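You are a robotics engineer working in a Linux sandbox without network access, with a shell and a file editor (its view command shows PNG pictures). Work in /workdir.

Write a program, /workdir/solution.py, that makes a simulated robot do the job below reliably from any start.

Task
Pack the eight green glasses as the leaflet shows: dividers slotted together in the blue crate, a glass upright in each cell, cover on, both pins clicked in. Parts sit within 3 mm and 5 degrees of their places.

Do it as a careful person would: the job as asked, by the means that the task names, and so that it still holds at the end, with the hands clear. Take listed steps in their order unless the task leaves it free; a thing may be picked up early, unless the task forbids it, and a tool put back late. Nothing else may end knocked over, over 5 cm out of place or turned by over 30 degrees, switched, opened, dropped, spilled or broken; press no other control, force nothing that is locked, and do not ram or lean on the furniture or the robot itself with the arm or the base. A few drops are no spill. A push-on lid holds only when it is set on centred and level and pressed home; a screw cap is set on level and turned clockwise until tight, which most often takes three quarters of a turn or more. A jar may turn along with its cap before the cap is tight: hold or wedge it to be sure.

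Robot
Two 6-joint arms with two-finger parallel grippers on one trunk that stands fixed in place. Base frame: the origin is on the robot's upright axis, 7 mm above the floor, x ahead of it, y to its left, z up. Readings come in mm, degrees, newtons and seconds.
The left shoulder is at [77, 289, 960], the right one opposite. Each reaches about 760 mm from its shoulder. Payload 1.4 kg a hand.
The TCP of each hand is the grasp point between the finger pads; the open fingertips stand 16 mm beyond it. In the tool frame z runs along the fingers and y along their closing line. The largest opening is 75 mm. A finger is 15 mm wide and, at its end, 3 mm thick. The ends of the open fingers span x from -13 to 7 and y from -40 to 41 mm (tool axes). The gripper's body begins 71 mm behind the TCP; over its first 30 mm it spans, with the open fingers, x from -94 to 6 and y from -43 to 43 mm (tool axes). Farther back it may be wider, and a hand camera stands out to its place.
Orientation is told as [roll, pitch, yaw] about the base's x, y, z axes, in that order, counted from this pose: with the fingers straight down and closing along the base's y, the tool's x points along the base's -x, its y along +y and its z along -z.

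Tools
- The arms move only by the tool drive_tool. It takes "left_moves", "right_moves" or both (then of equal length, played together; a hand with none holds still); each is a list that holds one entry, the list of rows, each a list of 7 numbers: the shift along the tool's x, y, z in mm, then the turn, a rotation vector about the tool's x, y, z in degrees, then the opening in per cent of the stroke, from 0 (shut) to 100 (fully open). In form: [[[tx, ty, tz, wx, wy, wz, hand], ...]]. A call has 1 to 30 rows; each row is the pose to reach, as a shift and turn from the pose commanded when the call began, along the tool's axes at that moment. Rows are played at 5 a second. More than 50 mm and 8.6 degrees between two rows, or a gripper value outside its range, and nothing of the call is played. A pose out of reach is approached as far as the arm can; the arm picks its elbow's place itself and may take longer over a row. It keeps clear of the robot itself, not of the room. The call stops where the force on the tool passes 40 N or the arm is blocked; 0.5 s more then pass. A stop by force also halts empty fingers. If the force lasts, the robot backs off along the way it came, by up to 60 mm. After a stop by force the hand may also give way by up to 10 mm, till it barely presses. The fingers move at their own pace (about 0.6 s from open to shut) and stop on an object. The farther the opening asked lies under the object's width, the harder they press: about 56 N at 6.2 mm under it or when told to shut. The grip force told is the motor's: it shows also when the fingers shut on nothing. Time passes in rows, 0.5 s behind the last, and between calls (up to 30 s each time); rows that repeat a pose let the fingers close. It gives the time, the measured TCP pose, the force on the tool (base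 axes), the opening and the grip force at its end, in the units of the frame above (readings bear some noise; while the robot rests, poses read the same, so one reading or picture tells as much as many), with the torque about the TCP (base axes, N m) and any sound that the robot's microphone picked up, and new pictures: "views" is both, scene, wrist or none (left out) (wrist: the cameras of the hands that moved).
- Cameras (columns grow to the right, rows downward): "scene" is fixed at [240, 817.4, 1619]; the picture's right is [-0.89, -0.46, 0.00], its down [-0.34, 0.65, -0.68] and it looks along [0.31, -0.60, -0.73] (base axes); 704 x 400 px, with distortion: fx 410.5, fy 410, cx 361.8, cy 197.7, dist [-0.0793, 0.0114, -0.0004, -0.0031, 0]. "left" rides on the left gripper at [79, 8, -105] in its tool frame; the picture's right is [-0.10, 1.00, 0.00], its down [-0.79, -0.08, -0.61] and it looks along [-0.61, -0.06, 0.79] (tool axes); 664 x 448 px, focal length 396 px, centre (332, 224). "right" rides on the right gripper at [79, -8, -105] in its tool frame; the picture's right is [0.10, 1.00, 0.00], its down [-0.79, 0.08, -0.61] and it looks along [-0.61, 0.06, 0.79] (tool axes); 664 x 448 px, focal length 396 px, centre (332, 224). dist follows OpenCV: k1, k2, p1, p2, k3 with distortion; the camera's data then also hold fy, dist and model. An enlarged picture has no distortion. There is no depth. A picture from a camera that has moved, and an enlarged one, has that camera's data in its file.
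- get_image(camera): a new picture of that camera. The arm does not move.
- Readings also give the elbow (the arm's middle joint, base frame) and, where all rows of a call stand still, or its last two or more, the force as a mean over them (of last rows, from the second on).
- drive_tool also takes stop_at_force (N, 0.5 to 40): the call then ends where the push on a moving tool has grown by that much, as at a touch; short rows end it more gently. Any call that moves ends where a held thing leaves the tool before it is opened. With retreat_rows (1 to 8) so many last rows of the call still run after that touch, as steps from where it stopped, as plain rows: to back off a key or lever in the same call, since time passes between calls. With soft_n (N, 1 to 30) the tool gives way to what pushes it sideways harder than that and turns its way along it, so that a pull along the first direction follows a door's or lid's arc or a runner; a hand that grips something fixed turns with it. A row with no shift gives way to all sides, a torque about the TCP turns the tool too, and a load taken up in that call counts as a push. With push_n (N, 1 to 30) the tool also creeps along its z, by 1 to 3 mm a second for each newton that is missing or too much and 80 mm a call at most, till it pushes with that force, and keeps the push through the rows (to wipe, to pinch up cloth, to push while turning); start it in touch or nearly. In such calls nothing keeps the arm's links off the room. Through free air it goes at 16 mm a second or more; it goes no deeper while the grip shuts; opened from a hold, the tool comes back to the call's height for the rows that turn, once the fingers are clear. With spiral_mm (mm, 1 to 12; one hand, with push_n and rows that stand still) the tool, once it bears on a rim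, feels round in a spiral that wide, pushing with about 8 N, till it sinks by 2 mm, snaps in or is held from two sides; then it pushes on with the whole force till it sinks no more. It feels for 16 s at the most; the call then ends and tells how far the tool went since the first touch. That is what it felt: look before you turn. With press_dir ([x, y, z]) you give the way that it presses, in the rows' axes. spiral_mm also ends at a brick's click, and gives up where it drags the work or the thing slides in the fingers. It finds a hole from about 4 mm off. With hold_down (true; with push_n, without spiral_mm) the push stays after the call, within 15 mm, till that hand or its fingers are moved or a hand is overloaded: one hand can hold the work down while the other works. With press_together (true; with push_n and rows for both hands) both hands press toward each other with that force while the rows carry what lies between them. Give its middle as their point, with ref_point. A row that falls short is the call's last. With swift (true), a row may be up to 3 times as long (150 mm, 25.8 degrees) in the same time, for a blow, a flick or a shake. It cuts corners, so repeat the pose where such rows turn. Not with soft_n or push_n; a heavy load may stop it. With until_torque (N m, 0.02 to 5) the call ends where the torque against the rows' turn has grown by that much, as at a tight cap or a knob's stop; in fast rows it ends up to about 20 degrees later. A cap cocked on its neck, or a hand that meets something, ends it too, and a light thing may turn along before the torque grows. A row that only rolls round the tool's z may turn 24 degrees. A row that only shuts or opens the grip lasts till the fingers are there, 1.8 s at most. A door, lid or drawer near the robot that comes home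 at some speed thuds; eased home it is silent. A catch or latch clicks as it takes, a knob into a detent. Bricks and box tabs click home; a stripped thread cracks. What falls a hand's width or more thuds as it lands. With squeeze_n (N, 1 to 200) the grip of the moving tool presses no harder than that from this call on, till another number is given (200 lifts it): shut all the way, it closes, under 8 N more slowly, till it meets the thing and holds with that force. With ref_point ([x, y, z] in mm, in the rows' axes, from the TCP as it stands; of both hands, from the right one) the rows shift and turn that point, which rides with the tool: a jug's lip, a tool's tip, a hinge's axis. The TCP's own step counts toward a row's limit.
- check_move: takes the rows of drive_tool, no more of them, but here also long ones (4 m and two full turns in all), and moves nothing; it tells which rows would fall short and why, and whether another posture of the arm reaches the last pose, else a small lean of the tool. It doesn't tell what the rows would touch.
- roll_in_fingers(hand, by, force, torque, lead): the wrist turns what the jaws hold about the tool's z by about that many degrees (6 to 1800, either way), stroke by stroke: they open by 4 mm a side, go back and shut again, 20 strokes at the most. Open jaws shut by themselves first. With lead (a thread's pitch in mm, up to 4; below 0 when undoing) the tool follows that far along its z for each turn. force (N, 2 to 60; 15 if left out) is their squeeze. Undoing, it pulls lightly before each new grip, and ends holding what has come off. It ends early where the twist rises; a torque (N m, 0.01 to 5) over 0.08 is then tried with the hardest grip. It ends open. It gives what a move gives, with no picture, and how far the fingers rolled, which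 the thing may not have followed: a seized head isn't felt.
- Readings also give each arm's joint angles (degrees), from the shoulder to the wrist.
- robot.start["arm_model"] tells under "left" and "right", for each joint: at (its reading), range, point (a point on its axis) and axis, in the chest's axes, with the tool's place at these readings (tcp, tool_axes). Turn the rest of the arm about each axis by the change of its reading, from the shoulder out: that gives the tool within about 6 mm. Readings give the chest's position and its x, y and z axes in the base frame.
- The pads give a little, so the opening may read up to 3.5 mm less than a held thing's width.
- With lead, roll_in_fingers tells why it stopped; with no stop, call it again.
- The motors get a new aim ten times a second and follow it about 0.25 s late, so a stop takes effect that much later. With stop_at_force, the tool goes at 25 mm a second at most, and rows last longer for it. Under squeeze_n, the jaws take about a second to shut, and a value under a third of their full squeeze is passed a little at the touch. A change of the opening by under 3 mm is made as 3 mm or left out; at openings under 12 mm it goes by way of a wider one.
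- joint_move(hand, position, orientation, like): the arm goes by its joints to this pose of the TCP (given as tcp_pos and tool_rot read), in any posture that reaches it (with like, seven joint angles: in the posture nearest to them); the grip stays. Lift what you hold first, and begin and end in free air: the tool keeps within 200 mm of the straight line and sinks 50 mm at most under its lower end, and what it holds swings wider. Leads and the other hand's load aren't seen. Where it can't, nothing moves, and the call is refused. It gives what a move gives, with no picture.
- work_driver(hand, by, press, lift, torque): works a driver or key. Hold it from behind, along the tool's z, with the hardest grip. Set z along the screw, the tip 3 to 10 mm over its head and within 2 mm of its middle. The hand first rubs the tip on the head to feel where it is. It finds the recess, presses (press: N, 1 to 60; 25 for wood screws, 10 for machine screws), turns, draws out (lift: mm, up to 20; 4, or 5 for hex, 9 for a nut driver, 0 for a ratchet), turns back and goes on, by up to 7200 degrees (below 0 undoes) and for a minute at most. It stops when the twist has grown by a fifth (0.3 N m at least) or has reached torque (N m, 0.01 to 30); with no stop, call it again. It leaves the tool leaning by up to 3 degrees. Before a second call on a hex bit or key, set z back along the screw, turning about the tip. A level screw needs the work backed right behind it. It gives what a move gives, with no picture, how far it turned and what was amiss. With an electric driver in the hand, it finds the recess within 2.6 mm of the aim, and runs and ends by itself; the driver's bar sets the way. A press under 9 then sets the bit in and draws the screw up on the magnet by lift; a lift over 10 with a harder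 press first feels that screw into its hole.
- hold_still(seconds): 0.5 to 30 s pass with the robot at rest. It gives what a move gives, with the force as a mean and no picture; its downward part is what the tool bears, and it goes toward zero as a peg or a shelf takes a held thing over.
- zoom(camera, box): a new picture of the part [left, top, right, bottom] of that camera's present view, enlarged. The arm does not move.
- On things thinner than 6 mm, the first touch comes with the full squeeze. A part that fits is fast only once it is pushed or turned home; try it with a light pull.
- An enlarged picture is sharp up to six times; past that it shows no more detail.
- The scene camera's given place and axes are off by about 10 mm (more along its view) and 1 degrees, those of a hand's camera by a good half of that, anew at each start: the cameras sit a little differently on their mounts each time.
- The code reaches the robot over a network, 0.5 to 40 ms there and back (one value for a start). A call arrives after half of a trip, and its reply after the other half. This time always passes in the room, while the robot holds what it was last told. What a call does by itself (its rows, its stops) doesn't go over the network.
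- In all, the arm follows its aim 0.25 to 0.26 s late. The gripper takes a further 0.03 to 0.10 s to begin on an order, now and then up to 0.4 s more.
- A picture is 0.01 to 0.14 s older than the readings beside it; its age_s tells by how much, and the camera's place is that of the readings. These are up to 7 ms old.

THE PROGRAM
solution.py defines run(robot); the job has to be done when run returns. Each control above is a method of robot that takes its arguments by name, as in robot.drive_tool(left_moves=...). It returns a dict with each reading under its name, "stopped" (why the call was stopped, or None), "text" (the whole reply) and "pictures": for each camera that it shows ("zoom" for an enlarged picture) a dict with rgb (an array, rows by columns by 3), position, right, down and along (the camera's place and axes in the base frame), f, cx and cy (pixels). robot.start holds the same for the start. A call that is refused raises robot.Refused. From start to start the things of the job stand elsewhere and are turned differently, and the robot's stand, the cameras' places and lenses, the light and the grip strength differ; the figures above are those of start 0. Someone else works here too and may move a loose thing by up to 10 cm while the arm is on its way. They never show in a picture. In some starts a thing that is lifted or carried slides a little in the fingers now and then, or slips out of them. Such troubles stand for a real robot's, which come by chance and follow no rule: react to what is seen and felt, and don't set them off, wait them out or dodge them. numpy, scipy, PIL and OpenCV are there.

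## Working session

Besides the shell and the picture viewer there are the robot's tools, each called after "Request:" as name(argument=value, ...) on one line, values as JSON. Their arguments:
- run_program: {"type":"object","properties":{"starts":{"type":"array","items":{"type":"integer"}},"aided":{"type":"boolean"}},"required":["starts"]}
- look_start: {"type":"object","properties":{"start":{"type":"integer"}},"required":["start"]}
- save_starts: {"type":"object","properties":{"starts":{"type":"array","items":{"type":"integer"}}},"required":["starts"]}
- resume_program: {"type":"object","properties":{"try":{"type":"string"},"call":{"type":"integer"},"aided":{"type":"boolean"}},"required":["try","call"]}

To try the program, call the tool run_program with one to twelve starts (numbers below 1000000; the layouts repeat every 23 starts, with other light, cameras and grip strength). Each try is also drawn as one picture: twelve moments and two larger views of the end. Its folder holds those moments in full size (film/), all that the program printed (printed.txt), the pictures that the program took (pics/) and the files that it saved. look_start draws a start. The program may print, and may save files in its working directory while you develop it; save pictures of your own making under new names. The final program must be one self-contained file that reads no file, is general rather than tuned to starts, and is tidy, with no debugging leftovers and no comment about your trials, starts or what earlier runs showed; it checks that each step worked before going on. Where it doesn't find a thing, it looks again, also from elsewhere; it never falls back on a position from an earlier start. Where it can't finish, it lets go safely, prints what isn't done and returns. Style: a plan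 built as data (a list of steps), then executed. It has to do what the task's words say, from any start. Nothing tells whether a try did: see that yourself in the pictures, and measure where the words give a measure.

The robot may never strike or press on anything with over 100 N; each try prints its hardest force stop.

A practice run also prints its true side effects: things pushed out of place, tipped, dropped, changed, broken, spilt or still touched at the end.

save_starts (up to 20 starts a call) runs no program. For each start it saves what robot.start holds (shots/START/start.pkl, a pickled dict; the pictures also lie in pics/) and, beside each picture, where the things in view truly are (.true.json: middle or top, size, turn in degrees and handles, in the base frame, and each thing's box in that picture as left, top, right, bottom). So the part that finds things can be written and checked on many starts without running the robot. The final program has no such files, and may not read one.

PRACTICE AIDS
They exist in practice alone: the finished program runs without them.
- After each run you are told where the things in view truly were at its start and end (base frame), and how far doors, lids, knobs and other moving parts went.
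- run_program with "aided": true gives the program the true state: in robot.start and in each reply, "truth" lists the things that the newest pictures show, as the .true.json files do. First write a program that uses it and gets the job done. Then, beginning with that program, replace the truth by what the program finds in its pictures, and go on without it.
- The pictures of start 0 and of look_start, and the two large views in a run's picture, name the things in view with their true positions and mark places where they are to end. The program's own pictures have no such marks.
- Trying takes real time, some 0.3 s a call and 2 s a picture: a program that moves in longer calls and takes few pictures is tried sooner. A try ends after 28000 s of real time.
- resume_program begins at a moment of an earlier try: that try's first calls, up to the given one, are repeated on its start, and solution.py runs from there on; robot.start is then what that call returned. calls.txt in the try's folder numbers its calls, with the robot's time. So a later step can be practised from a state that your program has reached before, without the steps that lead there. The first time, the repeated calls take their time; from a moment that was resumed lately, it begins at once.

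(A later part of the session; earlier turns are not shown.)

```bash
cd /workdir && cat src/g_choose.py src/f_bench.py
```

```text
# ---------------------------------------------------------------- choosing hands and grips
# Each way to hold a thing somewhere has a cost, in an array by arm, twin and grip.

NEVER, STOPOVER, CRATE_MOVE = 100.0, 5.0, 8.0
Move = namedtuple('Move', 'cost arm twin grip goal_twin')
WAYS = [spin(z=way) for way in range(0, 360, 30)]
RESTS = {  # how a thing can be set down for a while, each with its cost; a glass set down at a slant rights itself
    GLASS: [(0, np.eye(4))] + [(2, shift(z=5.6) @ way @ spin(y=15)) for way in WAYS]
    + [(9, shift(z=23.2) @ way @ spin(y=88) @ shift(z=-33)) for way in WAYS[::2]],
    PIN: [(0, shift(z=10.1) @ way @ spin(y=87) @ shift(z=-29)) for way in WAYS],
}


def crowding(gap):
    return np.where(gap > 0.3, 6 * np.exp(-np.maximum(gap, 0) / 2.5), NEVER)


class Chooser:
    def __init__(self, bench, arms):
        self.bench, self.arms = bench, arms

    def strains(self, kind, frame, wary=0):
        """The costs of reach, of lean and of coming near what stays where it is; `wary` is that of bare reach."""
        tools = frame @ kind.holds
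        costs = np.full((len(self.arms),) + tools.shape[:2], NEVER)
        rolls = (tilt(frame) > 45) & (abs(kind.grips[:, 2, 1]) < 0.5)
        askew = np.where(rolls, 0.12 if kind is PIN else 0.3, 0.45) if kind.round else 0.8
        upright = np.argwhere((tools[..., 2, 2] < -0.35) & (abs(tools[..., 2, 1]) < askew))
        tools = tools[tuple(upright.T)]
        for cost, arm in zip(costs, self.arms):
            joints, room = arm.reach(np.array([tools, shift(z=kind.lift) @ tools]))
            room = np.minimum(room, 160 - joints[..., 2]).min(0)
            good = room > 1
            if good.any():
                cost[tuple(upright[good].T)] = (
                    5 / (room[good] + 2) + wary * (room[good] < 3) + 4 * (1 + tools[good, 2, 2]) + 8 * tools[good, 2, 1] ** 2
                    + 0.3 * (joints[0, good, 5] / 120) ** 2 + 0.5 * (joints[0, good, 4] / 45) ** 2
                    + crowding(self.bench.headroom(balls_at(tools[good], HAND_BODY))))
        return costs + kind.qualms

    @staticmethod
    def crowded(kind, frame, blocks, asked=True):
        """The costs of the open hand coming near these blocks, by twin and grip."""
        costs = np.zeros(kind.holds.shape[:2])
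        asked = np.nonzero(np.broadcast_to(asked, costs.shape))
        if len(asked[0]):
            hands = balls_at(frame @ kind.holds[asked], gripper_balls(kind.widths[asked[1]] + SPARE))
            costs[asked] = crowding(gaps(blocks, hands))
        return costs

    def costs(self, kind, frame, blocks):
        costs = self.strains(kind, frame)
        return costs + self.crowded(kind, frame, blocks, costs.min(0) < NEVER)

    def taking(self, thing, gone=()):
        """The costs of taking a thing from where it rests, when these others have gone."""
        return self.costs(thing.kind, thing.frame, self.bench.blocks([thing, *gone])) + thing.qualms

    def leaving(self, thing, goal):
        return self.costs(thing.kind, goal, self.bench.blocks([thing]))

    def move(self, taking, leaving):
        both = taking.min(1) + leaving.min(1)
        arm, grip = np.unravel_index(both.argmin(), both.shape)
        return Move(both.min(), arm, taking[arm, :, grip].argmin(), grip, leaving[arm, :, grip].argmin())

    def push(self, pin):
        """The arm that best presses on a pin's head, and its tool's pose there in the pin's frame."""
        costs = self.costs(PIN_HEAD, pin.frame, self.bench.blocks([pin]))
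        arm, twin, grip = np.unravel_index(costs.argmin(), costs.shape)
        if costs.min() >= NEVER:
            raise Trouble('no hand can press on the pin')
        return arm, PIN_HEAD.holds[twin, grip]

    @staticmethod
    def pairing(things, takings, leavings):
        """Which thing best goes to which seat: rows of cost, thing and seat."""
        kind, leavings, costs = things[0].kind, np.min(leavings, 2), []
        for thing, taking in zip(things, np.min(takings, 2)):
            possible = (tilt(thing.frame) < 45) | (kind.grips[:, 2, 2] > -0.66)  # after a stopover
            indirect = taking.min() + leavings[..., possible].min((1, 2)) + (STOPOVER if kind.round else NEVER)
            costs.append(np.minimum((taking + leavings).min((1, 2)), indirect))
        rows, seats = linear_sum_assignment(np.power(costs, 1.5))
        return [(costs[row][seat], row, seat) for row, seat in zip(rows, seats)]

    def next_of(self, kind):
        """The thing of this kind to be packed next, and its seat."""
        bench = self.bench
        strays = sorted(bench.strays(kind), key=lambda thing: -thing.middle[2])
        seats = [seat for seat in bench.vacant(kind)
                 if not any(other.contains(apply(bench.crate.frame @ seat, kind.middle)) for other in strays[1:])]
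        leavings = [self.strains(kind, bench.crate.frame @ seat) for seat in seats]
        if not (strays or bench.loose(kind)):
            raise Trouble(f'no {kind.name} is to be seen')
        for things in (strays[:1] or bench.loose(kind), bench.of(kind)):  # if need be, a packed one moves over
            takings = [self.strains(kind, thing.frame) for thing in things]
            cost, which, where = min((cost + self.taking(things[which]).min(), which, where)
                                     for cost, which, where in sorted(self.pairing(things, takings, leavings))[:4])
            if cost < NEVER or kind is not SHORT:
                break
        return things[which], seats[where]

    def likely_hand(self, thing, goal):
        move = self.move(3 * self.strains(thing.kind, thing.frame), self.strains(thing.kind, goal))
        return HANDS[move.arm] if move.cost < 3 * NEVER else nearest_hand(thing.middle)

    def stopovers(self, thing):
        """Frames at which a glass or pin can be set down, on the bare table or on a board."""
        bench = self.bench
        spots = np.reshape([*bench.spots, *COARSE.level(bench.table)[bench.bare > 30]], (-1, 3))
        room = np.r_[np.full(len(bench.spots), 45), bench.bare[bench.bare > 30]]
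        if len(spots):
            room = np.minimum(room, gaps(bench.blocks([thing]) + bench.scenery, as_balls(spots + UP * 10)[:, None]) - 10)
        while (room > 30).any():
            spot, narrow = spots[room.argmax()], 60 / (room.max() - 15)
            yield from ((narrow + qualm, pose(spot) @ rest) for qualm, rest in RESTS[thing.kind])
            room[np.linalg.norm(spots - spot, axis=1) < 40] = 0

    def route(self, thing, goal):
        """The next move of a thing, and the frame it leads to: the goal or a stopover."""
        taking, leaving = self.taking(thing), self.leaving(thing, goal)
        direct = self.move(taking, leaving)
        routes = [(direct.cost, direct, goal)]
        if thing.kind.round and direct.cost > taking.min() + leaving.min() + STOPOVER:
            def via(costs):
                turning = (costs.min((1, 2)) + leaving.min((1, 2))).min() + 3 * STOPOVER  # with one more stopover
                return self.move(taking, costs).cost + min(self.move(costs, leaving).cost, turning) + 1

            frames = sorted(self.stopovers(thing), key=lambda pair: pair[0] + via(self.strains(thing.kind, pair[1])))
            for narrow, frame in frames[:80]:
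                costs = self.leaving(thing, frame)
                routes.append((narrow + via(costs), self.move(taking, costs), frame))
        cost, move, frame = min(routes, key=lambda route: route[0])
        if cost >= NEVER:
            raise Trouble(f'no hand can take the {thing.kind.name} to its place')
        return move, frame

    def crate_places(self):
        """Frames near the crate at which it has room on the bare table, in mixed order, each with its margin."""
        bench = self.bench
        spots = COARSE.level(bench.table)[::4, ::4][bench.bare[::4, ::4] > CRATE_WIDTH + 5]
        spots = spots[np.linalg.norm(spots - bench.crate.frame[:3, 3], axis=1) < 260]
        foot, blocks = lattice(*box(CRATE_BODY, CRATE_WIDTH, 0, 0), 20), bench.blocks([bench.crate]) + bench.scenery
        for k in np.random.default_rng(0).permutation(60 * len(spots)):
            frame = pose(spots[k // 60]) @ spin(z=6 * k % 360)
            margin = COARSE.at(bench.bare, apply(frame, foot)).min() - 7
            if margin > 0:
                margin = min(margin, gaps(blocks, as_balls(apply(frame, CRATE.hull))[None])[0] - 14)
            if margin > 0:
                yield frame, margin

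    def crate_move(self):
        """A move that brings the crate to where the rest of the packing is much easier, or None."""
        bench, crate = self.bench, self.bench.crate
        work, inside, gone = [], blocks_of(CRATE, np.eye(4)), [crate]
        for kind, seats in SEATS.items():
            gone += bench.of(kind)
            takings = [self.taking(thing, gone) for thing in bench.loose(kind)]
            if takings:
                work.append((kind, takings, [(seat, self.crowded(kind, seat, inside)) for seat in bench.vacant(kind)]))
            inside += [part for seat in seats for part in blocks_of(kind, seat)]

        def effort(frame, limit):
            """The next divider has to go in here; for the rest the crate can be moved again, till it holds glasses."""
            dividers, rest, total = [], 0.0, 0.0
            for kind, takings, seats in sorted(work, key=lambda part: part[0] is GLASS):
                leavings = [self.strains(kind, frame @ seat, 9) + crowded for seat, crowded in seats]
                pairs = self.pairing(bench.loose(kind), takings, leavings)
                costs = sorted(cost - takings[thing].min() for cost, thing, _ in pairs)
                dividers, rest = (dividers + costs, rest) if kind in (LONG, SHORT) else (dividers, rest + sum(costs))
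                total = dividers[0] + np.minimum(dividers[1:], 50).sum() + min(rest, 48) if dividers else rest
                if total > limit:
                    break
            return total

        least, best = effort(crate.frame, np.inf) - CRATE_MOVE, None
        if least < 24:
            return None
        taking = self.taking(crate)
        for frame, margin in itertools.islice(self.crate_places(), 700):
            if (taking + self.strains(CRATE, frame)).min() < NEVER:
                cost = np.linalg.norm(frame[:3, 3] - crate.frame[:3, 3]) / 60 + 12 / (margin + 3)
                cost += effort(frame, least - cost)
                costs = cost + taking + (self.leaving(crate, frame) if cost < least else 0)
                if costs.min() < least:
                    arm, twin, grip = np.unravel_index(costs.argmin(), costs.shape)
                    least, best = costs.min(), (Move(costs.min(), arm, twin, grip, twin), frame)
        return best

# ---------------------------------------------------------------- the bench and the ways over it

Block = namedtuple('Block', 'frame half round skin', defaults=(0.0,))


def block(frame, low, high, is_round=False):
    low, high = np.array(low, float), np.array(high, float)
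    return Block(frame @ pose((low + high) / 2), (high - low) / 2, is_round)


def blocks_of(kind, frame):
    return [block(frame, low, high, kind.round) for low, high in kind.bulk]


ROBOT_TOP = block(np.eye(4), (-100, -435, 800), (146, 435, 895))._replace(skin=26.0)


def gaps(blocks, balls):
    """For each group of balls (x, y, z, radius), its distance from the nearest block."""
    points = np.ascontiguousarray(balls[..., :3].reshape(-1, 3).T)
    least = np.full(points.shape[1], 200.0)
    frames = np.reshape([part.frame for part in blocks], (-1, 4, 4))
    halves = np.reshape([part.half for part in blocks], (-1, 3))
    apart = np.maximum(points.min(1) - frames[:, :3, 3], frames[:, :3, 3] - points.max(1))
    near = (apart < np.einsum('nij,nj->ni', abs(frames[:, :3, :3]), halves) + 80).all(1)
    for frame, half, is_round, skin in itertools.compress(blocks, near):
        beyond = abs(frame[:3, :3].T @ (points - frame[:3, 3:]))
        if is_round:
            beyond[0], beyond[1] = np.sqrt(beyond[0] ** 2 + beyond[1] ** 2), 0
        beyond -= half[:, None]
        least = np.minimum(least, np.sqrt((np.maximum(beyond, 0) ** 2).sum(0)) + np.minimum(beyond.max(0), 0) - skin)
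    return (least.reshape(balls.shape[:-1]) - balls[..., 3]).min(-1)


def balls_at(frames, balls):
    """The balls as they lie at each of many frames."""
    points = balls[..., :3] @ frames[:, :3, :3].transpose(0, 2, 1) + frames[:, None, :3, 3]
    return np.concatenate([points, np.broadcast_to(balls[..., 3:], points.shape[:2] + (1,))], -1)


def as_balls(points, radius=0.0):
    return np.c_[points, np.full(len(points), radius)]


def wrist_balls(hand, tools):
    palm = tools[:, :3, 3] - TOOL_SIDE * tools[:, :3, 0] - TOOL_LENGTH * tools[:, :3, 2]
    return as_balls(palm - 62 * unit(np.cross(np.cross(UP, palm - ARM_FOOT[hand]), tools[:, :3, 2])), 38)[:, None]


class Bench:
    """What is known of the table and the things on it."""

    def __init__(self):
        self.table = ARM_FOOT['left'][2] - 220.0  # only to aim the first looks; then it is measured
        self.things = []
        self.clutter, self.back = [], np.eye(4)
        self.fallen = {}  # for each kind, from where the last thing fell
        self.stood, self.spots = [], []  # on the boards: where glasses stood, and where things can be set down
        self.bare = np.zeros(COARSE.xy.shape[:2])  # how far the table is bare around each cell
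        self.unseen(480.0)

    def unseen(self, middle):
        """Until the things are found, the hands keep well over the table and away from its back."""
        self.clutter = [block(shift(z=self.table), (150, -900, 0), (1000, 900, 95))]
        self.back = shift(middle + 170, 0, self.table)

    def of(self, *kinds):
        return [thing for thing in self.things if thing.kind in kinds]

    def missing(self, kind):
        return kind.count - len(self.of(kind))

    def loose(self, kind):
        return [thing for thing in self.of(kind) if thing.seat is None]

    @property
    def crate(self):
        return self.of(CRATE)[0]

    @property
    def packed(self):
        return [thing for thing in self.things if thing.seat is not None]

    def vacant(self, kind):
        return [seat for seat in SEATS[kind] if not any(thing.is_in(seat) for thing in self.of(kind))]

    def strays(self, kind):
        """The things of this kind that are in or on the crate, but not properly in a seat."""
        return [thing for thing in self.of(kind) if not any(thing.is_in(seat) for seat in SEATS[kind])
                and (abs(apply(inverse(self.crate.frame), thing.middle)[:2]) < [CRATE_LENGTH, CRATE_WIDTH]).all()]

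    def crate_shape(self):
        """What shows of the crate as it is packed by now."""
        if not self.packed:
            return EMPTY_CRATE
        covers = [placed(COVER.shape, thing.seat) for thing in self.packed if thing.kind is COVER]
        dividers = [placed(thing.kind.seated, thing.seat) for thing in self.packed if thing.kind in (LONG, SHORT)]
        return together([CRATE_FLANGES, *covers] if covers else [CRATE_RIM, *dividers])

    def set_crate(self, frame):
        self.crate.frame = facing(frame, self.crate.frame)
        for thing in self.packed:
            thing.frame = self.crate.frame @ thing.seat

    def vacate(self, thing):
        """Notes where a board is flat, as a thing is lifted off it."""
        height = thing.frame[2, 3] - self.table - BOARD
        if tilt(thing.frame) < 3 and abs(height) < 3.5:
            frame = shift(z=-height) @ levelled(thing.frame)
            if thing.kind is COVER:
                self.spots += list(apply(frame, lattice(*box(100, 25, 0, 0), 50)))
            if thing.kind is GLASS:
                self.spots += [(frame[:3, 3] + a + b) / 3 for a, b in itertools.combinations(self.stood, 2)]
                self.stood.append(frame[:3, 3])

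    def lose(self, thing, frame):
        """Notes that a thing has fallen from this frame."""
        if thing.kind is CRATE:
            self.set_crate(shift(z=self.table - frame[2, 3]) @ levelled(frame))
        else:
            self.things.remove(thing)
        self.fallen[thing.kind] = apply(frame, thing.kind.middle)

    @property
    def scenery(self):
        """What stands at the back is not known, so the hands keep out of there, but for a bay where a thing has rolled."""
        places = apply(inverse(self.back), np.reshape([thing.middle for thing in self.things], (-1, 3)))
        bay = places[places[:, 0] > -60] + [60, 0, 0]
        parts = [(bay[:, 0].max(), -1200, 1200), (0, -1200, bay[:, 1].min() - 160),
                 (0, bay[:, 1].max() + 160, 1200)] if len(bay) else [(0, -1200, 1200)]
        return self.clutter + [block(self.back, (front, right, 0), (900, left, 330)) for front, right, left in parts]

    @property
    def fixed(self):
        return [ROBOT_TOP, block(shift(z=self.table), (100, -1000, -40), (1200, 1000, 0))] + self.scenery

    def headroom(self, balls):
        """How far each group of balls stays from what is fixed; where the table is not bare, a board may lie on it."""
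        ground = self.table + BOARD * (COARSE.at(self.bare, balls) < 10)
        return np.minimum(gaps(self.fixed, balls), (balls[..., 2] - balls[..., 3] - ground).min(-1)) - 1

    def blocks(self, skip=()):
        if any(thing and thing.kind is CRATE for thing in skip):
            skip = [*skip, *self.packed]
        return [part for thing in self.things if thing not in skip for part in blocks_of(thing.kind, thing.frame)]

    def clearance(self, arm, tools):
        """How far hand, wrist and load stay from everything else at each of these poses."""
        balls = gripper_balls(max(arm.width, arm.opening))
        if arm.held:
            balls = np.r_[balls, as_balls(apply(arm.hold, arm.held.kind.hull))]
        return gaps(self.fixed + self.blocks([arm.held]),
                    np.concatenate([balls_at(tools, balls), wrist_balls(arm.hand, tools)], 1))

    def travel(self, arm, goal):
        """Takes the hand to a true pose, in an arc over whatever is in the way."""
        start, end = backward(arm.hand, arm.aim)[0], arm.joints_for(goal)
        time = np.linspace(0, 1, 41)[:, None]
        options = []
        for arc in (0, 4, 9, 15, 23):
            share = np.clip((time - 0.1) / 0.8, 0, 1) if arc else time
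            rise = np.sin(np.pi / 2 * np.clip(3 * np.minimum(time, 1 - time), 0, 1))
            way = start + (end - start) * share ** 2 * (3 - 2 * share) + arc * rise * [0, -1, 0, 1, 0, 0]
            way = np.clip(way, np.minimum(JOINT_LOW, np.minimum(start, end)), np.maximum(JOINT_HIGH, np.maximum(start, end)))
            tools = np.array([arm.tool_at(joints) for joints in way])
            free = self.clearance(arm, tools)
            gone = np.r_[0, np.cumsum(np.linalg.norm(np.diff(tools[:, :3, 3], axis=0), axis=1))]
            wanted = np.minimum(22, np.minimum(free[0] + 0.3 * gone, free[-1] + 0.3 * (gone[-1] - gone)) - 3)
            options.append(((wanted - free).max(), arc, way, tools))
            if options[-1][0] <= 0:
                break
        _, _, way, tools = min(options, key=lambda option: option[0] + 0.1 * option[1])
        steps = np.array([difference(a, b) for a, b in zip(tools, tools[1:])])
        rows = np.maximum(np.linalg.norm(steps[:, :3], axis=1) / (30 if arm.held else 42),
                          np.linalg.norm(steps[:, 3:], axis=1) / 8)
        rows = np.r_[0, np.cumsum(rows + 1e-6)]
        arm.follow([[np.interp(share * rows[-1], rows, joint) for joint in way.T] for share in eased(rows[-1])]
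                   + [end])

    def views(self, arm, points, distances, direction=UP, leans=(0, 12, 24, 36), pixel=(0, -95)):
        """Free tool poses that look at the points: the poses, their joints, the share seen and the lean."""
        target = np.mean(points, 0)
        sight = unit([*pixel, 396.0])
        aiming = pose(axes=Rotation.align_vectors([-UP], [sight])[0].as_matrix()) @ inverse(arm.mount)
        base = pose(target, Rotation.align_vectors([unit(direction)], [UP])[0].as_matrix())
        rolls = np.array([spin(z=roll) for roll in range(0, 360, 15)])
        seats = [(lean, base @ spin(z=around) @ spin(y=lean) @ shift(z=distance)) for distance in distances
                 for lean in leans for around in range(0, 360, 45 if lean else 360)]
        tools = np.concatenate([seat @ rolls @ aiming for _, seat in seats])
        lean = np.repeat([lean for lean, _ in seats], len(rolls))
        joints, room = arm.reach(tools)
        good = np.flatnonzero((room > 4) & (abs(joints[:, 0]) < 95) & (joints[:, 1] > -25) & (joints[:, 2] < 140))
        if len(good):
            good = good[self.clearance(arm, tools[good]) > 22]
        return tools[good], joints[good], self.shares(arm, tools[good], points), lean[good]

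    @staticmethod
    def shares(arm, tools, points):
        """How many of the points the hand's camera sees from each of these poses."""
        blank = Picture({'rgb': np.zeros((448, 664, 3), np.uint8), 'f': 396.0, 'cx': 332, 'cy': 224}, arm.mount, 1)
        load = [apply(arm.hold, arm.held.kind.opaque)] if arm.held else []
        blank.hide(gripper_hulls(arm.width if arm.held else arm.opening) + load, 12)
        blank.clear[:14] = 0
        return blank.sees((points - tools[:, None, :3, 3]) @ tools[:, :3, :3]).mean(-1)

    def look(self, arm, points, distances, direction=UP, **options):
        """A picture of the points from the handiest place that shows them well."""
        tools, joints, share, lean = self.views(arm, points, distances, direction, **options)
        if not len(tools):
            raise Trouble(f'the {arm.hand} hand finds no place to look from')
        self.travel(arm, tools[np.argmin(0.3 * lean - 60 * share + 0.08 * abs(joints - arm.joints).max(1))])
        return arm.picture()

    def peek(self, arm, tool, points, aside=0):
        """A picture of the points from near this pose, or so far to its side, with the hand turned as it is there."""
        shifts = np.array([(x, y, z) for x in range(-160, 161, 32) for y in range(-160, 161, 32) for z in (0, 40)])
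        tools = np.array([pose(offset) for offset in shifts]) @ tool
        merit = 600 * np.minimum(self.shares(arm, tools, points), 0.7) - np.linalg.norm(shifts, axis=1)
        merit += 2 * np.minimum(abs(shifts @ tool[:3, 1]), aside)
        merit -= 1000 * (arm.reach(tools)[1] < 0.5) + 20 * np.maximum(12 - self.clearance(arm, tools), 0)
        self.travel(arm, tools[merit.argmax()])
        return arm.picture()

    def map_table(self, albums):
        """Finds from each hand's pictures where the table is bare, and where a cloth lies on it."""
        def beside(thing):
            return (abs(apply(inverse(levelled(thing.frame)), COARSE.level(0))[..., :2]) - thing.kind.hull.max(0)[:2]).max(-1)

        around = beside(self.crate)
        bare, cloth = np.zeros((2,) + around.shape)
        for pictures in albums:
            flats = []
            for picture in pictures:
                teal, seen = COARSE.flatten(picture, mask(picture, 'teal'), self.table + 30)
                cloth += teal - 0.5 * seen
                red, green, blue = cv2.split(cv2.log(cv2.GaussianBlur(as_float(picture), (0, 0), 1.5) + 10))
                crate, seen = COARSE.flatten(picture, mask(picture, 'blue'), self.table)
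                tints = [COARSE.flatten(picture, image, self.table)[0] for image in (blue - red, blue - green, -green)]
                flats.append((np.stack(tints, -1), (seen > 0.99) & (crate < 0.01)))
            usual = np.median(np.concatenate([flat[seen & (around > 4) & (around < 40)] for flat, seen in flats]), 0)
            for flat, seen in flats:
                bare += seen * ((abs(flat - usual - [0.05, 0.03, 0.1]) < [0.1, 0.065, 0.4]).all(-1) - 0.45)
        bare = ndimage.binary_closing(ndimage.binary_opening(bare > 0) | (around < 4), iterations=2)
        for thing in self.of(COVER, LONG, SHORT):  # their board is nearly of the table's colour
            bare &= beside(thing) > (18 if thing.kind is COVER else 60)
        labels, _ = ndimage.label(bare)
        self.bare = ndimage.distance_transform_edt(labels == labels.flat[around.argmin()]) * COARSE.cell
        cloth = ndimage.binary_opening(ndimage.binary_closing(cloth > 0, iterations=3), iterations=4)
        self.clutter, self.back = [], self.behind_things()
        for heap, height in ((cloth, 60), (ndimage.binary_erosion(cloth, iterations=6), 125)):
            for row in range(0, len(heap), 7):
                for part in ndimage.find_objects(np.uint8(heap[row:row + 7])):
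                    cells = COARSE.xy[row:row + 7][part]
                    self.clutter.append(block(shift(z=self.table), (*cells[0, 0] - 2, 0), (*cells[-1, -1] + 2, height)))

    def behind_things(self):
        yaw = np.median([wrap(heading(thing.frame), 180) for thing in self.of(LONG, SHORT, COVER)] or [0])
        frame = shift(z=self.table) @ spin(z=yaw)
        depth = max(apply(inverse(frame), thing.hull)[:, 0].max() for thing in self.of(CRATE, COVER, LONG, GLASS))
        return frame @ shift(depth + 65)
```

```bash
cd /workdir && cat src/h_scene.py src/d_arm.py
```

```text
# ---------------------------------------------------------------- getting to know the scene

CRATE_POINTS = np.array([(x, y, LEDGE) for x in np.linspace(-1, 1, 7) * CRATE_LENGTH for y in (-CRATE_WIDTH, CRATE_WIDTH)])
SIDES = np.array([(0, 0, 0), (-0.35, 0, 0), (0.2, 0.3, 0), (0.2, -0.3, 0)])
SURVEY = [(340, 0), (560, 0), (560, 220), (340, 220), (320, 440), (540, 440)]
REST = {'left': forward('left', [75, 5, 100, 75, 0, 0]), 'right': forward('right', [-75, 5, 100, 75, 0, 0])}


class Scout:
    """Keeps the bench up to date with the hands' cameras."""

    def __init__(self, robot):
        self.robot = robot
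        self.arms = {hand: Arm(robot, hand) for hand in HANDS}
        self.bench = Bench()
        self.busy = None

    def use(self, hand):
        """The arm that works next; the other one goes to rest."""
        arm = self.arms[hand]
        if self.busy not in (None, arm):
            self.rest(self.busy)
        self.busy = arm
        return arm

    def rest(self, arm):
        self.bench.travel(arm, arm.tool_at(backward(arm.hand, REST[arm.hand])[0]))
        self.busy = None

    def wake(self):
        for arm in self.arms.values():
            arm.relax()
            self.rest(arm)

    def search_crate(self, arm, near=None):
        spots = [(450, 0), (450, 220), (450, -220), (350, 0), (560, 0), (400, 400), (400, -400)]
        for x, y in ([] if near is None else [near[:2, 3]]) + spots:
            picture = self.bench.look(arm, apply(shift(x, y, self.bench.table) @ spin(z=90), CRATE_POINTS), (430,))
            found = find_crate(picture, self.bench.table, self.bench.crate_shape(), 6)
            if found:
                return picture, found
        raise Trouble('the crate is not to be seen')

    def calibrate(self, arm, near=None):
        """Looks at the crate from many sides to learn where this hand and its camera truly are."""
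        picture, found = self.search_crate(arm, near)
        fingers, sightings, visited, refused = False, [], [], 0
        for _ in range(30):
            if found:
                seen = inverse(picture.eye) @ found.frame
                fingers = fingers or arm.find_fingers()
                crate = levelled(found.frame)
            if found and fingers:
                sightings.append(arm.sighting(seen, found.spread))
                crate, misses = arm.calibrate(sightings)
                if len(sightings) > 5 and misses.max() > 9:
                    del sightings[misses.argmax()]
                    refused += 1
                    if refused % 3 == 0:  # the crate has been moved meanwhile
                        sightings, crate = [], levelled(found.frame)
                elif len(sightings) == 10:
                    return crate
            visited.append(arm.joints)
            tools, joints, share, _ = self.bench.views(arm, apply(crate, CRATE_POINTS), (250, 310, 380),
                                                       leans=(0, 15, 30, 42))
            novelty = np.min([np.linalg.norm((joints - old) * [2, 1, 0.7, 1, 1, 0.4], axis=1) for old in visited], 0)
            merit = novelty + 150 * np.minimum(share, 0.85) - 0.25 * abs(joints - arm.joints).max(1)
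            self.bench.travel(arm, tools[merit.argmax()])
            picture = arm.picture()
            found = fit([picture], EMPTY_CRATE, crate, (8, 8, 8, 2, 2, 2), (8, 5, 3.5, 2.5, 2.5))
            if found.share < 0.8:
                found = find_crate(picture, crate[2, 3], EMPTY_CRATE, 4)
        raise Trouble(f'the {arm.hand} arm could not be calibrated')

    def get_ready(self):
        """Calibrates both arms and gives them one room, in which they see the crate at the same place."""
        self.wake()
        crates = {}
        for hand in HANDS:
            crates[hand] = self.calibrate(self.use(hand), crates.get('left'))
        for hand in HANDS * 2:
            now = facing(levelled(self.search_crate(self.use(hand), crates[hand])[1].frame), crates[hand])
            if np.hypot(*(apply(now, CRATE_POINTS) - apply(crates[hand], CRATE_POINTS)).T[:2]).max() < 6:
                break
            crates[hand] = now
        place = (crates['left'][:3, 3] + crates['right'][:3, 3]) / 2
        crate = pose(place, crates['left'][:3, :3]) @ spin(z=wrap(heading(crates['right']) - heading(crates['left']), 180) / 2)
        for hand, arm in self.arms.items():
            arm.room = facing(crate, crates[hand]) @ inverse(crates[hand])
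        self.bench.table, self.bench.things = place[2], [Thing(CRATE, crate)]
        self.bench.unseen(place[0] + 40)
        return True

    def sweep(self, hand, height, spots):
        """Pictures of this hand's side of the bench; a spot is how far ahead, and how far beside the crate."""
        arm = self.use(hand)
        arm.grip(0)
        for ahead, beside in spots:
            middle = (ahead, self.bench.crate.frame[1, 3] + beside * np.sign(ARM_FOOT[hand][1]), self.bench.table)
            points = lattice(*box(0.3 * height, 0.3 * height, 0, 0), 50) + middle
            if len(self.bench.views(arm, points, (height,), pixel=(0, -55))[0]):
                yield self.bench.look(arm, points, (height,), pixel=(0, -55))

    def survey(self):
        bench = self.bench
        albums = [list(self.sweep(hand, 440, SURVEY)) for hand in HANDS]
        for kind in FINDERS:
            bench.things += find(kind, albums[0] + albums[1], bench.table, bench.things)[:kind.count]
        for kind in (LONG, SHORT, COVER, GLASS):
            self.search(kind)
        bench.map_table(albums)
        return True

    def search(self, kind):
        """Looks where a thing fell, then all over the bench from nearer and nearer, till none of its kind is missing."""
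        def looks():
            if kind in bench.fallen:
                points = lattice(*box(90, 90, 0, 0), 45) + [*bench.fallen[kind][:2], bench.table + 30]
                arm = self.use(nearest_hand(bench.fallen[kind]))
                arm.opening = STROKE
                yield from (bench.look(arm, points, (330, 380), UP + side) for side in SIDES)
            for height, hand in itertools.product((380, 290), HANDS[::-1] if kind.round else HANDS):
                yield from self.sweep(hand, height, [(ahead, beside + height - 380) for beside in range(0, 700, 170)
                                                     for ahead in (260, 440, 620)[::1 if beside % 340 else -1]])

        bench = self.bench
        for picture in looks() if bench.missing(kind) else ():
            self.review(picture, kind)
            if not bench.missing(kind):
                break

    def review(self, picture, kind, focus=None):
        """Updates the loose things of a kind from a picture, which may have been aimed at one of them."""
        bench, unseen, new = self.bench, self.bench.loose(kind), []
        for found in find(kind, [picture], bench.table, [thing for thing in bench.things if thing not in unseen]):
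            same = [thing for thing in unseen if thing.is_at(found)]
            if not same:
                new.append(found)
                continue
            unseen.remove(same[0])
            if same[0] is focus or picture.sees(found.hull).mean() > 0.9:
                same[0].frame = found.frame
        for found in new:
            moved = [thing for thing in unseen if thing is not focus and np.linalg.norm(thing.middle - found.middle) < 130]
            if moved and not bench.missing(kind) and picture.sees(found.hull).mean() > 0.7:
                gone = max(moved, key=lambda thing: picture.sees(thing.hull).mean())
                unseen.remove(gone)
                bench.things.remove(gone)
            if bench.missing(kind):
                bench.things.append(found)
        if kind in bench.fallen and bench.missing(kind):
            rest = picture.without([thing.hull for thing in bench.things if FINDERS.get(thing.kind) is FINDERS[kind]])
            bench.things += find(kind, [rest], bench.table, bench.things, find_fallen)[:1]

    def inspect(self, arm, thing):
        """Looks closely at a loose thing and at what lies around it; tells whether it is still there."""
        bench, kind, arm.opening = self.bench, thing.kind, STROKE
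        distance = 190 + 0.4 * np.ptp(kind.hull[:, 0])
        for side in np.roll(SIDES, -thing.looks, 0)[:3]:
            picture = bench.look(arm, thing.hull, (distance, distance + 50), thing.best_side(ARM_FOOT[arm.hand]) + side)
            thing.looks += 1
            if any(map(thing.is_at, find(kind, [picture], bench.table))) or self.see_thing(picture, thing, 6, 0.7):
                break
        else:
            bench.lose(thing, thing.frame)
        for other in FINDERS:
            if any(gaps(blocks_of(other, near.frame), as_balls(thing.hull)[None])[0] < 110
                   for near in bench.loose(other)) or (other, kind) == (HOLDER, PIN):
                self.review(picture, other, thing)
        return thing in bench.things

    def see_thing(self, picture, thing, slack, least=0.55):
        """Updates a thing's pose from a picture; tells whether it is within `slack` mm of where it was."""
        kind = thing.kind
        if kind is CRATE or thing.seat is not None:
            return self.see_crate(self.busy, picture, slack, least)
        centre = pose(kind.middle)
        turns = [1.2, 1.2, 0.01] if kind.round else [0.2, 0.1, 0.4]
        aside = ring([(0, 1.4 * slack), (0, 2.4 * slack)]) @ picture.eye[:3, :3].T @ thing.frame[:3, :3]
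        jumps = [pose(spot) for spot in aside] + [shift(x) for x in (-9, -5, 5, 9) if slack > 4]
        found = refit(picture, kind.centred(thing.frame), thing.frame @ centre, slack,
                      np.array([1, 1, 1, *turns]) * slack / 2, jumps, 0.08 if slack > 4 else 0.2)
        if found.share < least or found.count < 30 * least:
            return False
        thing.frame = found.frame @ inverse(centre)
        return True

    def see_crate(self, arm, picture, slack, least=0.55):
        """Updates the crate's pose from a picture; tells whether it is within `slack` mm of where it was."""
        hulls = [apply(arm.tool @ arm.hold, arm.held.kind.opaque)] if arm.held else []
        jumps = [pose(spot) for spot in ring([(0, min(2 * slack, 9))]) if slack > 1]
        found = refit(picture.without(hulls), self.bench.crate_shape(), self.bench.crate.frame, slack,
                      np.array([1, 1, 1, 0.2, 0.2, 0.3]) * slack / 2, jumps)
        if found.share < least or found.count < 45 * least:
            return False
        self.bench.set_crate(found.frame)
        return True

    def locate_crate(self, arm):
        """Finds the crate anew, wherever it may be; gives the picture that shows it."""
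        crate = self.bench.crate
        picture = self.bench.look(arm, apply(crate.frame, CRATE_POINTS), (290, 350))
        if not self.see_crate(arm, picture, 10, 0.7):
            picture, found = self.search_crate(arm, crate.frame)
            self.bench.set_crate(found.frame)
        return picture

    def seat_seen(self, picture, thing):
        """Where the picture shows a packed thing, in the crate's frame, or None."""
        kind, crate = thing.kind, self.bench.crate.frame
        found = refit(picture, kind.seated, thing.frame, 5, kind.play, kind.perches)
        if found.share < 0.5 or found.count < (22 if kind is GLASS else 10):
            return None
        if kind is COVER:
            crate = shift(z=self.bench.table - crate[2, 3]) @ levelled(crate)
            crate = refit(picture, CRATE_FLANGES, crate, 4, (2, 2, 1, 0.4, 0.4, 0.7)).frame
        return inverse(crate) @ found.frame

    def confirm(self, arm, thing, picture=None):
        """Gives the frame in which a packed thing is seen. If it sits amiss, that is noted; if it is not seen, it is lost."""
        def looks():
            yield from [picture] if picture else []
            for side in SIDES:
                arm.opening = STROKE
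                look = self.bench.look(arm, thing.hull, (250, 300), thing.best_side(ARM_FOOT[arm.hand]) + side)
                yield look if self.see_crate(arm, look, 7) else self.locate_crate(arm)

        seen, amiss = None, False
        for look in looks():
            seen = self.seat_seen(look, thing)
            if seen is not None:
                miss = np.linalg.norm(difference(thing.seat, seen).reshape(2, 3), axis=1).max()
                amiss = thing.kind is not PIN and miss > thing.leeway
                if look is not picture or not amiss:
                    break
        if seen is None:
            self.bench.lose(thing, thing.frame)
            raise Trouble(f'the {thing.kind.name} does not show in its seat')
        if amiss:
            thing.seat, thing.frame = seen, self.bench.crate.frame @ seen
        thing.leeway += 0.2
        return self.bench.crate.frame @ seen

# ---------------------------------------------------------------- one arm

class Trouble(Exception):
    """A step did not go as planned."""


STIFFNESS = np.radians([80.0, 80.0, 80.0, 10.0, 10.0, 10.0])  # N m per degree
FRICTION = np.array([0.24, 0.33, 0.22, 0.16, 0.18, 0.18])  # degrees by which each joint trails its command
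PLAY = 0.14  # degrees to either side by which the first joint's motor turns before the arm follows
# What makes the hand lie elsewhere than it is read: the foot's shift and tilt, the joints' offsets,
# the sag of three joints under their load, the first joint's play and the fingers' seat.
USUAL_ERRORS = np.r_[np.zeros(11), 0.03, 0.05, 0.25, -1.0, np.zeros(6)]
ERROR_SPREAD = np.r_[[5.0] * 3, [0.6] * 2, [1.0] * 3, [3.0] * 3, 0.02, 0.03, 0.15, 0.25, [1.0] * 3, [0.4] * 3]
Sighting = namedtuple('Sighting', 'joints lag crate weight')


def weight_torques(hand, joints):
    """The arm's own weight on shoulder, elbow and wrist, in N m."""
    _, at, axes = chain(hand, joints)
    places = np.array([(at[1] + at[2]) / 2, (at[2] + at[3]) / 2, 0.25 * at[3] + 0.75 * at[4] - 55 * axes[4],
                       at[4] + 55 * axes[5]])
    weights = np.array([1.47, 0.98, 0.47, 1.1]) * 0.00981
    out = np.array([axes[1, 1], -axes[1, 0], 0.0])
    return np.array([weights[k:] @ (places[k:] - at[k + 1]) @ out for k in range(3)])


def true_pose(hand, joints, lag, errors):
    true = joints + errors[5:11] + np.clip(lag, -0.35, 0.35) * np.r_[errors[14], [-0.08] * 5]
    true[1:4] += errors[11:14] * weight_torques(hand, joints)
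    foot = pose(ARM_FOOT[hand] + errors[:3], turn((errors[3], errors[4], 0))) @ pose(-ARM_FOOT[hand])
    return foot @ forward(hand, true) @ nudge(errors[15:])


def camera_pose(data):
    left, _, right = np.linalg.svd(np.array([data['right'], data['down'], data['along']]).T)
    return pose(data['position'], left @ right)


def eased(length):
    """Shares of a way that is `length` full rows long, with a gentle start and end."""
    steps = np.r_[0.4, np.ones(max(0, math.ceil(length - 1.1))), 0.5, 0.2] if length > 0.6 else np.ones(1)
    return np.cumsum(steps) / steps.sum()


class Arm:
    """Moves one hand to true poses in the room and takes its pictures."""

    def __init__(self, robot, hand):
        self.robot, self.hand = robot, hand
        self.errors, self.room = USUAL_ERRORS.copy(), np.eye(4)
        self.heard, self.bearing = '', 0.0
        self.read(robot.start)
        self.aim, self.opening = self.reading, self.width
        self.told_mount = inverse(self.reading) @ camera_pose(robot.start['pictures'][hand])
        self.mount = self.told_mount
        self.greys = []
        self.held = None
        self.grasp = self.hold = np.eye(4)  # the held thing's pose in the hand: as last seen well, and as last seen

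    def read(self, reply):
        self.reading = pose(reply[self.hand + '_tcp_pos'], axes_of(reply[self.hand + '_tool_rot']))
        self.width = reply[self.hand + '_gripper_width']
        self.posture = reply[self.hand + '_joint angles']
        self.heard += reply.get('text', '')
        self.bearing = np.clip(self.bearing, self.joints[0] - PLAY, self.joints[0] + PLAY)

    @property
    def joints(self):
        return backward(self.hand, self.reading)[0]

    @property
    def lag(self):
        """How far the first joint trails its motor, and the other motors their commands."""
        joints = self.joints
        return np.r_[joints[0] - self.bearing, backward(self.hand, self.aim)[0][1:] - joints[1:]]

    @property
    def tool(self):
        return self.room @ true_pose(self.hand, self.joints, self.lag, self.errors)

    @property
    def holding(self):
        return self.held is not None and self.width > 0.4 * self.held.kind.widths.min()

    def tool_at(self, joints):
        return self.room @ true_pose(self.hand, joints, np.zeros(6), self.errors)

    def reach(self, tools):
        """Roughly the joints for many true poses, and the room left to the arm's limits."""
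        foot = self.room @ pose(ARM_FOOT[self.hand] + self.errors[:3], turn((*self.errors[3:5], 0)))
        offsets = self.errors[5:11] + np.r_[0, self.errors[11:14] * [10, 5, 0.5], 0, 0]
        return backward(self.hand, pose(ARM_FOOT[self.hand]) @ inverse(foot) @ tools, offsets)

    def joints_for(self, goal):
        joints = self.reach(goal)[0]
        for _ in range(3):
            joints = joints + self.reach(goal)[0] - self.reach(self.tool_at(joints))[0]
        return joints

    def relax(self):
        """Commands the pose at which the hand is; after that the commanded pose is known exactly."""
        self.aim = self.reading
        with contextlib.suppress(self.robot.Refused):
            self.read(self.robot.joint_move(hand=self.hand, position=self.aim[:3, 3].tolist(),
                                            orientation=rpy_of(self.aim).tolist(), like=list(self.posture)))

    def play(self, aims, **options):
        """Commands these poses, one to a row."""
        path = [self.aim]
        for aim in aims:
            start, step = path[-1], difference(path[-1], aim)
            parts = max(1, math.ceil(max(np.linalg.norm(step[:3]) / 48, np.linalg.norm(step[3:]) / 8.3)))
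            path += [start @ nudge(step * (k + 1) / parts) for k in range(parts)]
        opening = float(np.clip(100 * self.opening / STROKE, 0, 100))
        for first in range(1, len(path), 30):
            rows = [difference(self.aim, aim).tolist() + [opening] for aim in path[first:first + 30]]
            reply = self.robot.drive_tool(**{self.hand + '_moves': [rows]}, **options)
            self.read(reply)
            self.aim = path[first:first + 30][-1]
            if reply['stopped'] or 'out of reach' in reply['text']:
                self.relax()
                if reply['stopped']:
                    raise Trouble(f'the {self.hand} arm was stopped: {reply["stopped"]}')
                break

    def give(self, joints, force, point=(0, 0, 0)):
        """How far the commands must lead the joints for this point of the tool to exert that force."""
        tool, at, axes = chain(self.hand, joints)
        return np.cross(axes, apply(tool, point) - at) @ force / 1000 / STIFFNESS

    def follow(self, way, **options):
        if self.held:
            middle = apply(self.hold, self.held.kind.middle)
            way = [joints + self.give(joints, UP * self.held.kind.weight, middle) for joints in way]
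        self.play([forward(self.hand, joints) for joints in way], **options)

    def slide(self, goal, pace=12.0):
        """Goes straight to a true pose, `pace` mm a row, leading each joint by its friction."""
        start = self.tool
        step = difference(start, goal)
        length = max(np.linalg.norm(step[:3]) / pace, np.linalg.norm(step[3:]) / 5)
        way = np.array([self.joints_for(start @ nudge(step * share)) for share in (0, *eased(length))])
        self.follow(way[1:] + np.clip((way[1:] - way[0]) / 0.1, -1, 1) * FRICTION)

    def misses(self, goal):
        """How far the hand, or each point of what it holds, is from where it would be at this pose."""
        points = apply(self.hold, self.held.kind.hull) if self.held else [(0, 0, 10)]
        return apply(goal, points) - apply(self.tool, points)

    def near(self, goal, within):
        misses = self.misses(goal)
        return np.hypot(*misses.T[:2]).max() < within and abs(misses[:, 2].mean()) < 1.5 * within

    def settle(self, goal, within=0.8, pace=12.0):
        """Goes to a true pose in free air until it is that near to it."""
        extra = np.zeros(3)
        for attempt in range(7):
            if self.near(goal, within + 0.08 * attempt):
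                break
            extra += 0.4 * np.clip(self.misses(goal).mean(0), -3, 3) * (attempt > 0)
            self.slide(pose(extra) @ goal, pace)

    def home_in(self, see_goal, within):
        """Looks and corrects until a picture shows the hand at the goal that `see_goal` finds in it."""
        for attempt in range(4):
            goal = see_goal(self.picture())
            if self.near(goal, within * (1.2 + 0.3 * attempt)):
                break
            self.settle(goal, within)
            if not self.near(goal, within + 2):  # something is in the way
                break

    def press(self, force, over=None):
        """Presses straight down with about this force, where the hand is or else right over that pose."""
        joints = self.joints if over is None else self.joints_for(shift(z=(self.tool - over)[2, 3]) @ over)
        lead = self.give(joints, -UP * force, (0, 0, 10))
        start, end = backward(self.hand, self.aim)[0], joints + lead + np.clip(lead, -FRICTION, FRICTION)
        self.follow([start + (end - start) * share for share in (*eased(abs(end - start).max() / 1.2), 1)])

    def grip(self, width, **options):
        rows = 2 + int(abs(width - self.width) / 20)
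        self.opening = width
        self.play([self.aim] * rows, **options)

    def picture(self):
        data = self.robot.get_image(camera=self.hand)['pictures'][self.hand]
        self.reading = camera_pose(data) @ inverse(self.told_mount)
        grey = np.median(np.asarray(data['rgb'])[-10:, 260:400].reshape(-1, 3), 0) + 1.0  # the gripper's body
        self.greys.append(grey / grey.mean())
        picture = Picture(data, self.tool @ self.mount, 1 / np.median(self.greys, 0))
        picture.hide([apply(self.tool, hull) for hull in gripper_hulls(self.width)])
        return picture

    def find_fingers(self):
        """Learns from the open fingers' outline how the camera sits on the hand."""
        picture = self.picture()
        picture.eye, picture.clear[:] = self.told_mount, 1
        edges = finger_edges(self.width)
        for offset in sorted(lattice(*box(15, 15, -10, 10), 5), key=np.linalg.norm):
            guess = pose(self.told_mount[:3, :3] @ (offset * [1, 1, 2]))
            found = fit([picture], lambda eye: edges, guess, (8, 8, 8, 0.3, 0.3, 0.3), (16, 10, 6, 3, 2))
            if found.share > 0.82:
                self.mount = inverse(found.frame) @ self.told_mount
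                return True
        return False

    def sighting(self, seen, spread):
        """A record of the crate's pose in the camera's frame, from where the arm is now."""
        spread = spread * 0.5 + np.diag([0.3, 0.3, 0.3, 0.06, 0.06, 0.06]) ** 2
        return Sighting(self.joints, self.lag, self.mount @ seen, np.linalg.cholesky(np.linalg.inv(spread)).T)

    def calibrate(self, sightings):
        """Finds the arm's errors with which all sightings show one level crate; gives it and their misses."""
        def seen(errors):
            return [true_pose(self.hand, s.joints, s.lag, errors) @ s.crate for s in sightings]

        first = levelled(seen(self.errors)[-1])

        def crate(x):
            return first @ nudge([*x[-4:-1], 0, 0, x[-1]])

        def misses(x):
            return [difference(facing(crate(x), frame), frame) for frame in seen(USUAL_ERRORS + x[:-4] * ERROR_SPREAD)]

        def cost(x):
            return np.concatenate([s.weight @ miss for s, miss in zip(sightings, misses(x))] + [x[:-4]])

        def lengths(costs):
            return np.linalg.norm(costs[:6 * len(sightings)].reshape(-1, 6), axis=1)

        x = np.r_[(self.errors - USUAL_ERRORS) / ERROR_SPREAD, np.zeros(4)]
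        for robust in (False, False, True, True):
            now = cost(x)
            slopes = np.array([(cost(x + step) - now) / 0.01 for step in 0.01 * np.eye(len(x))]).T
            trust = np.ones(len(now))
            if robust:
                trust[:6 * len(sightings)] = np.repeat(1 / np.hypot(1, lengths(now) / 5), 6)
            x -= np.linalg.lstsq(slopes * trust[:, None], now * trust, rcond=None)[0]
        self.errors = USUAL_ERRORS + x[:-4] * ERROR_SPREAD
        return crate(x), lengths(cost(x))
```

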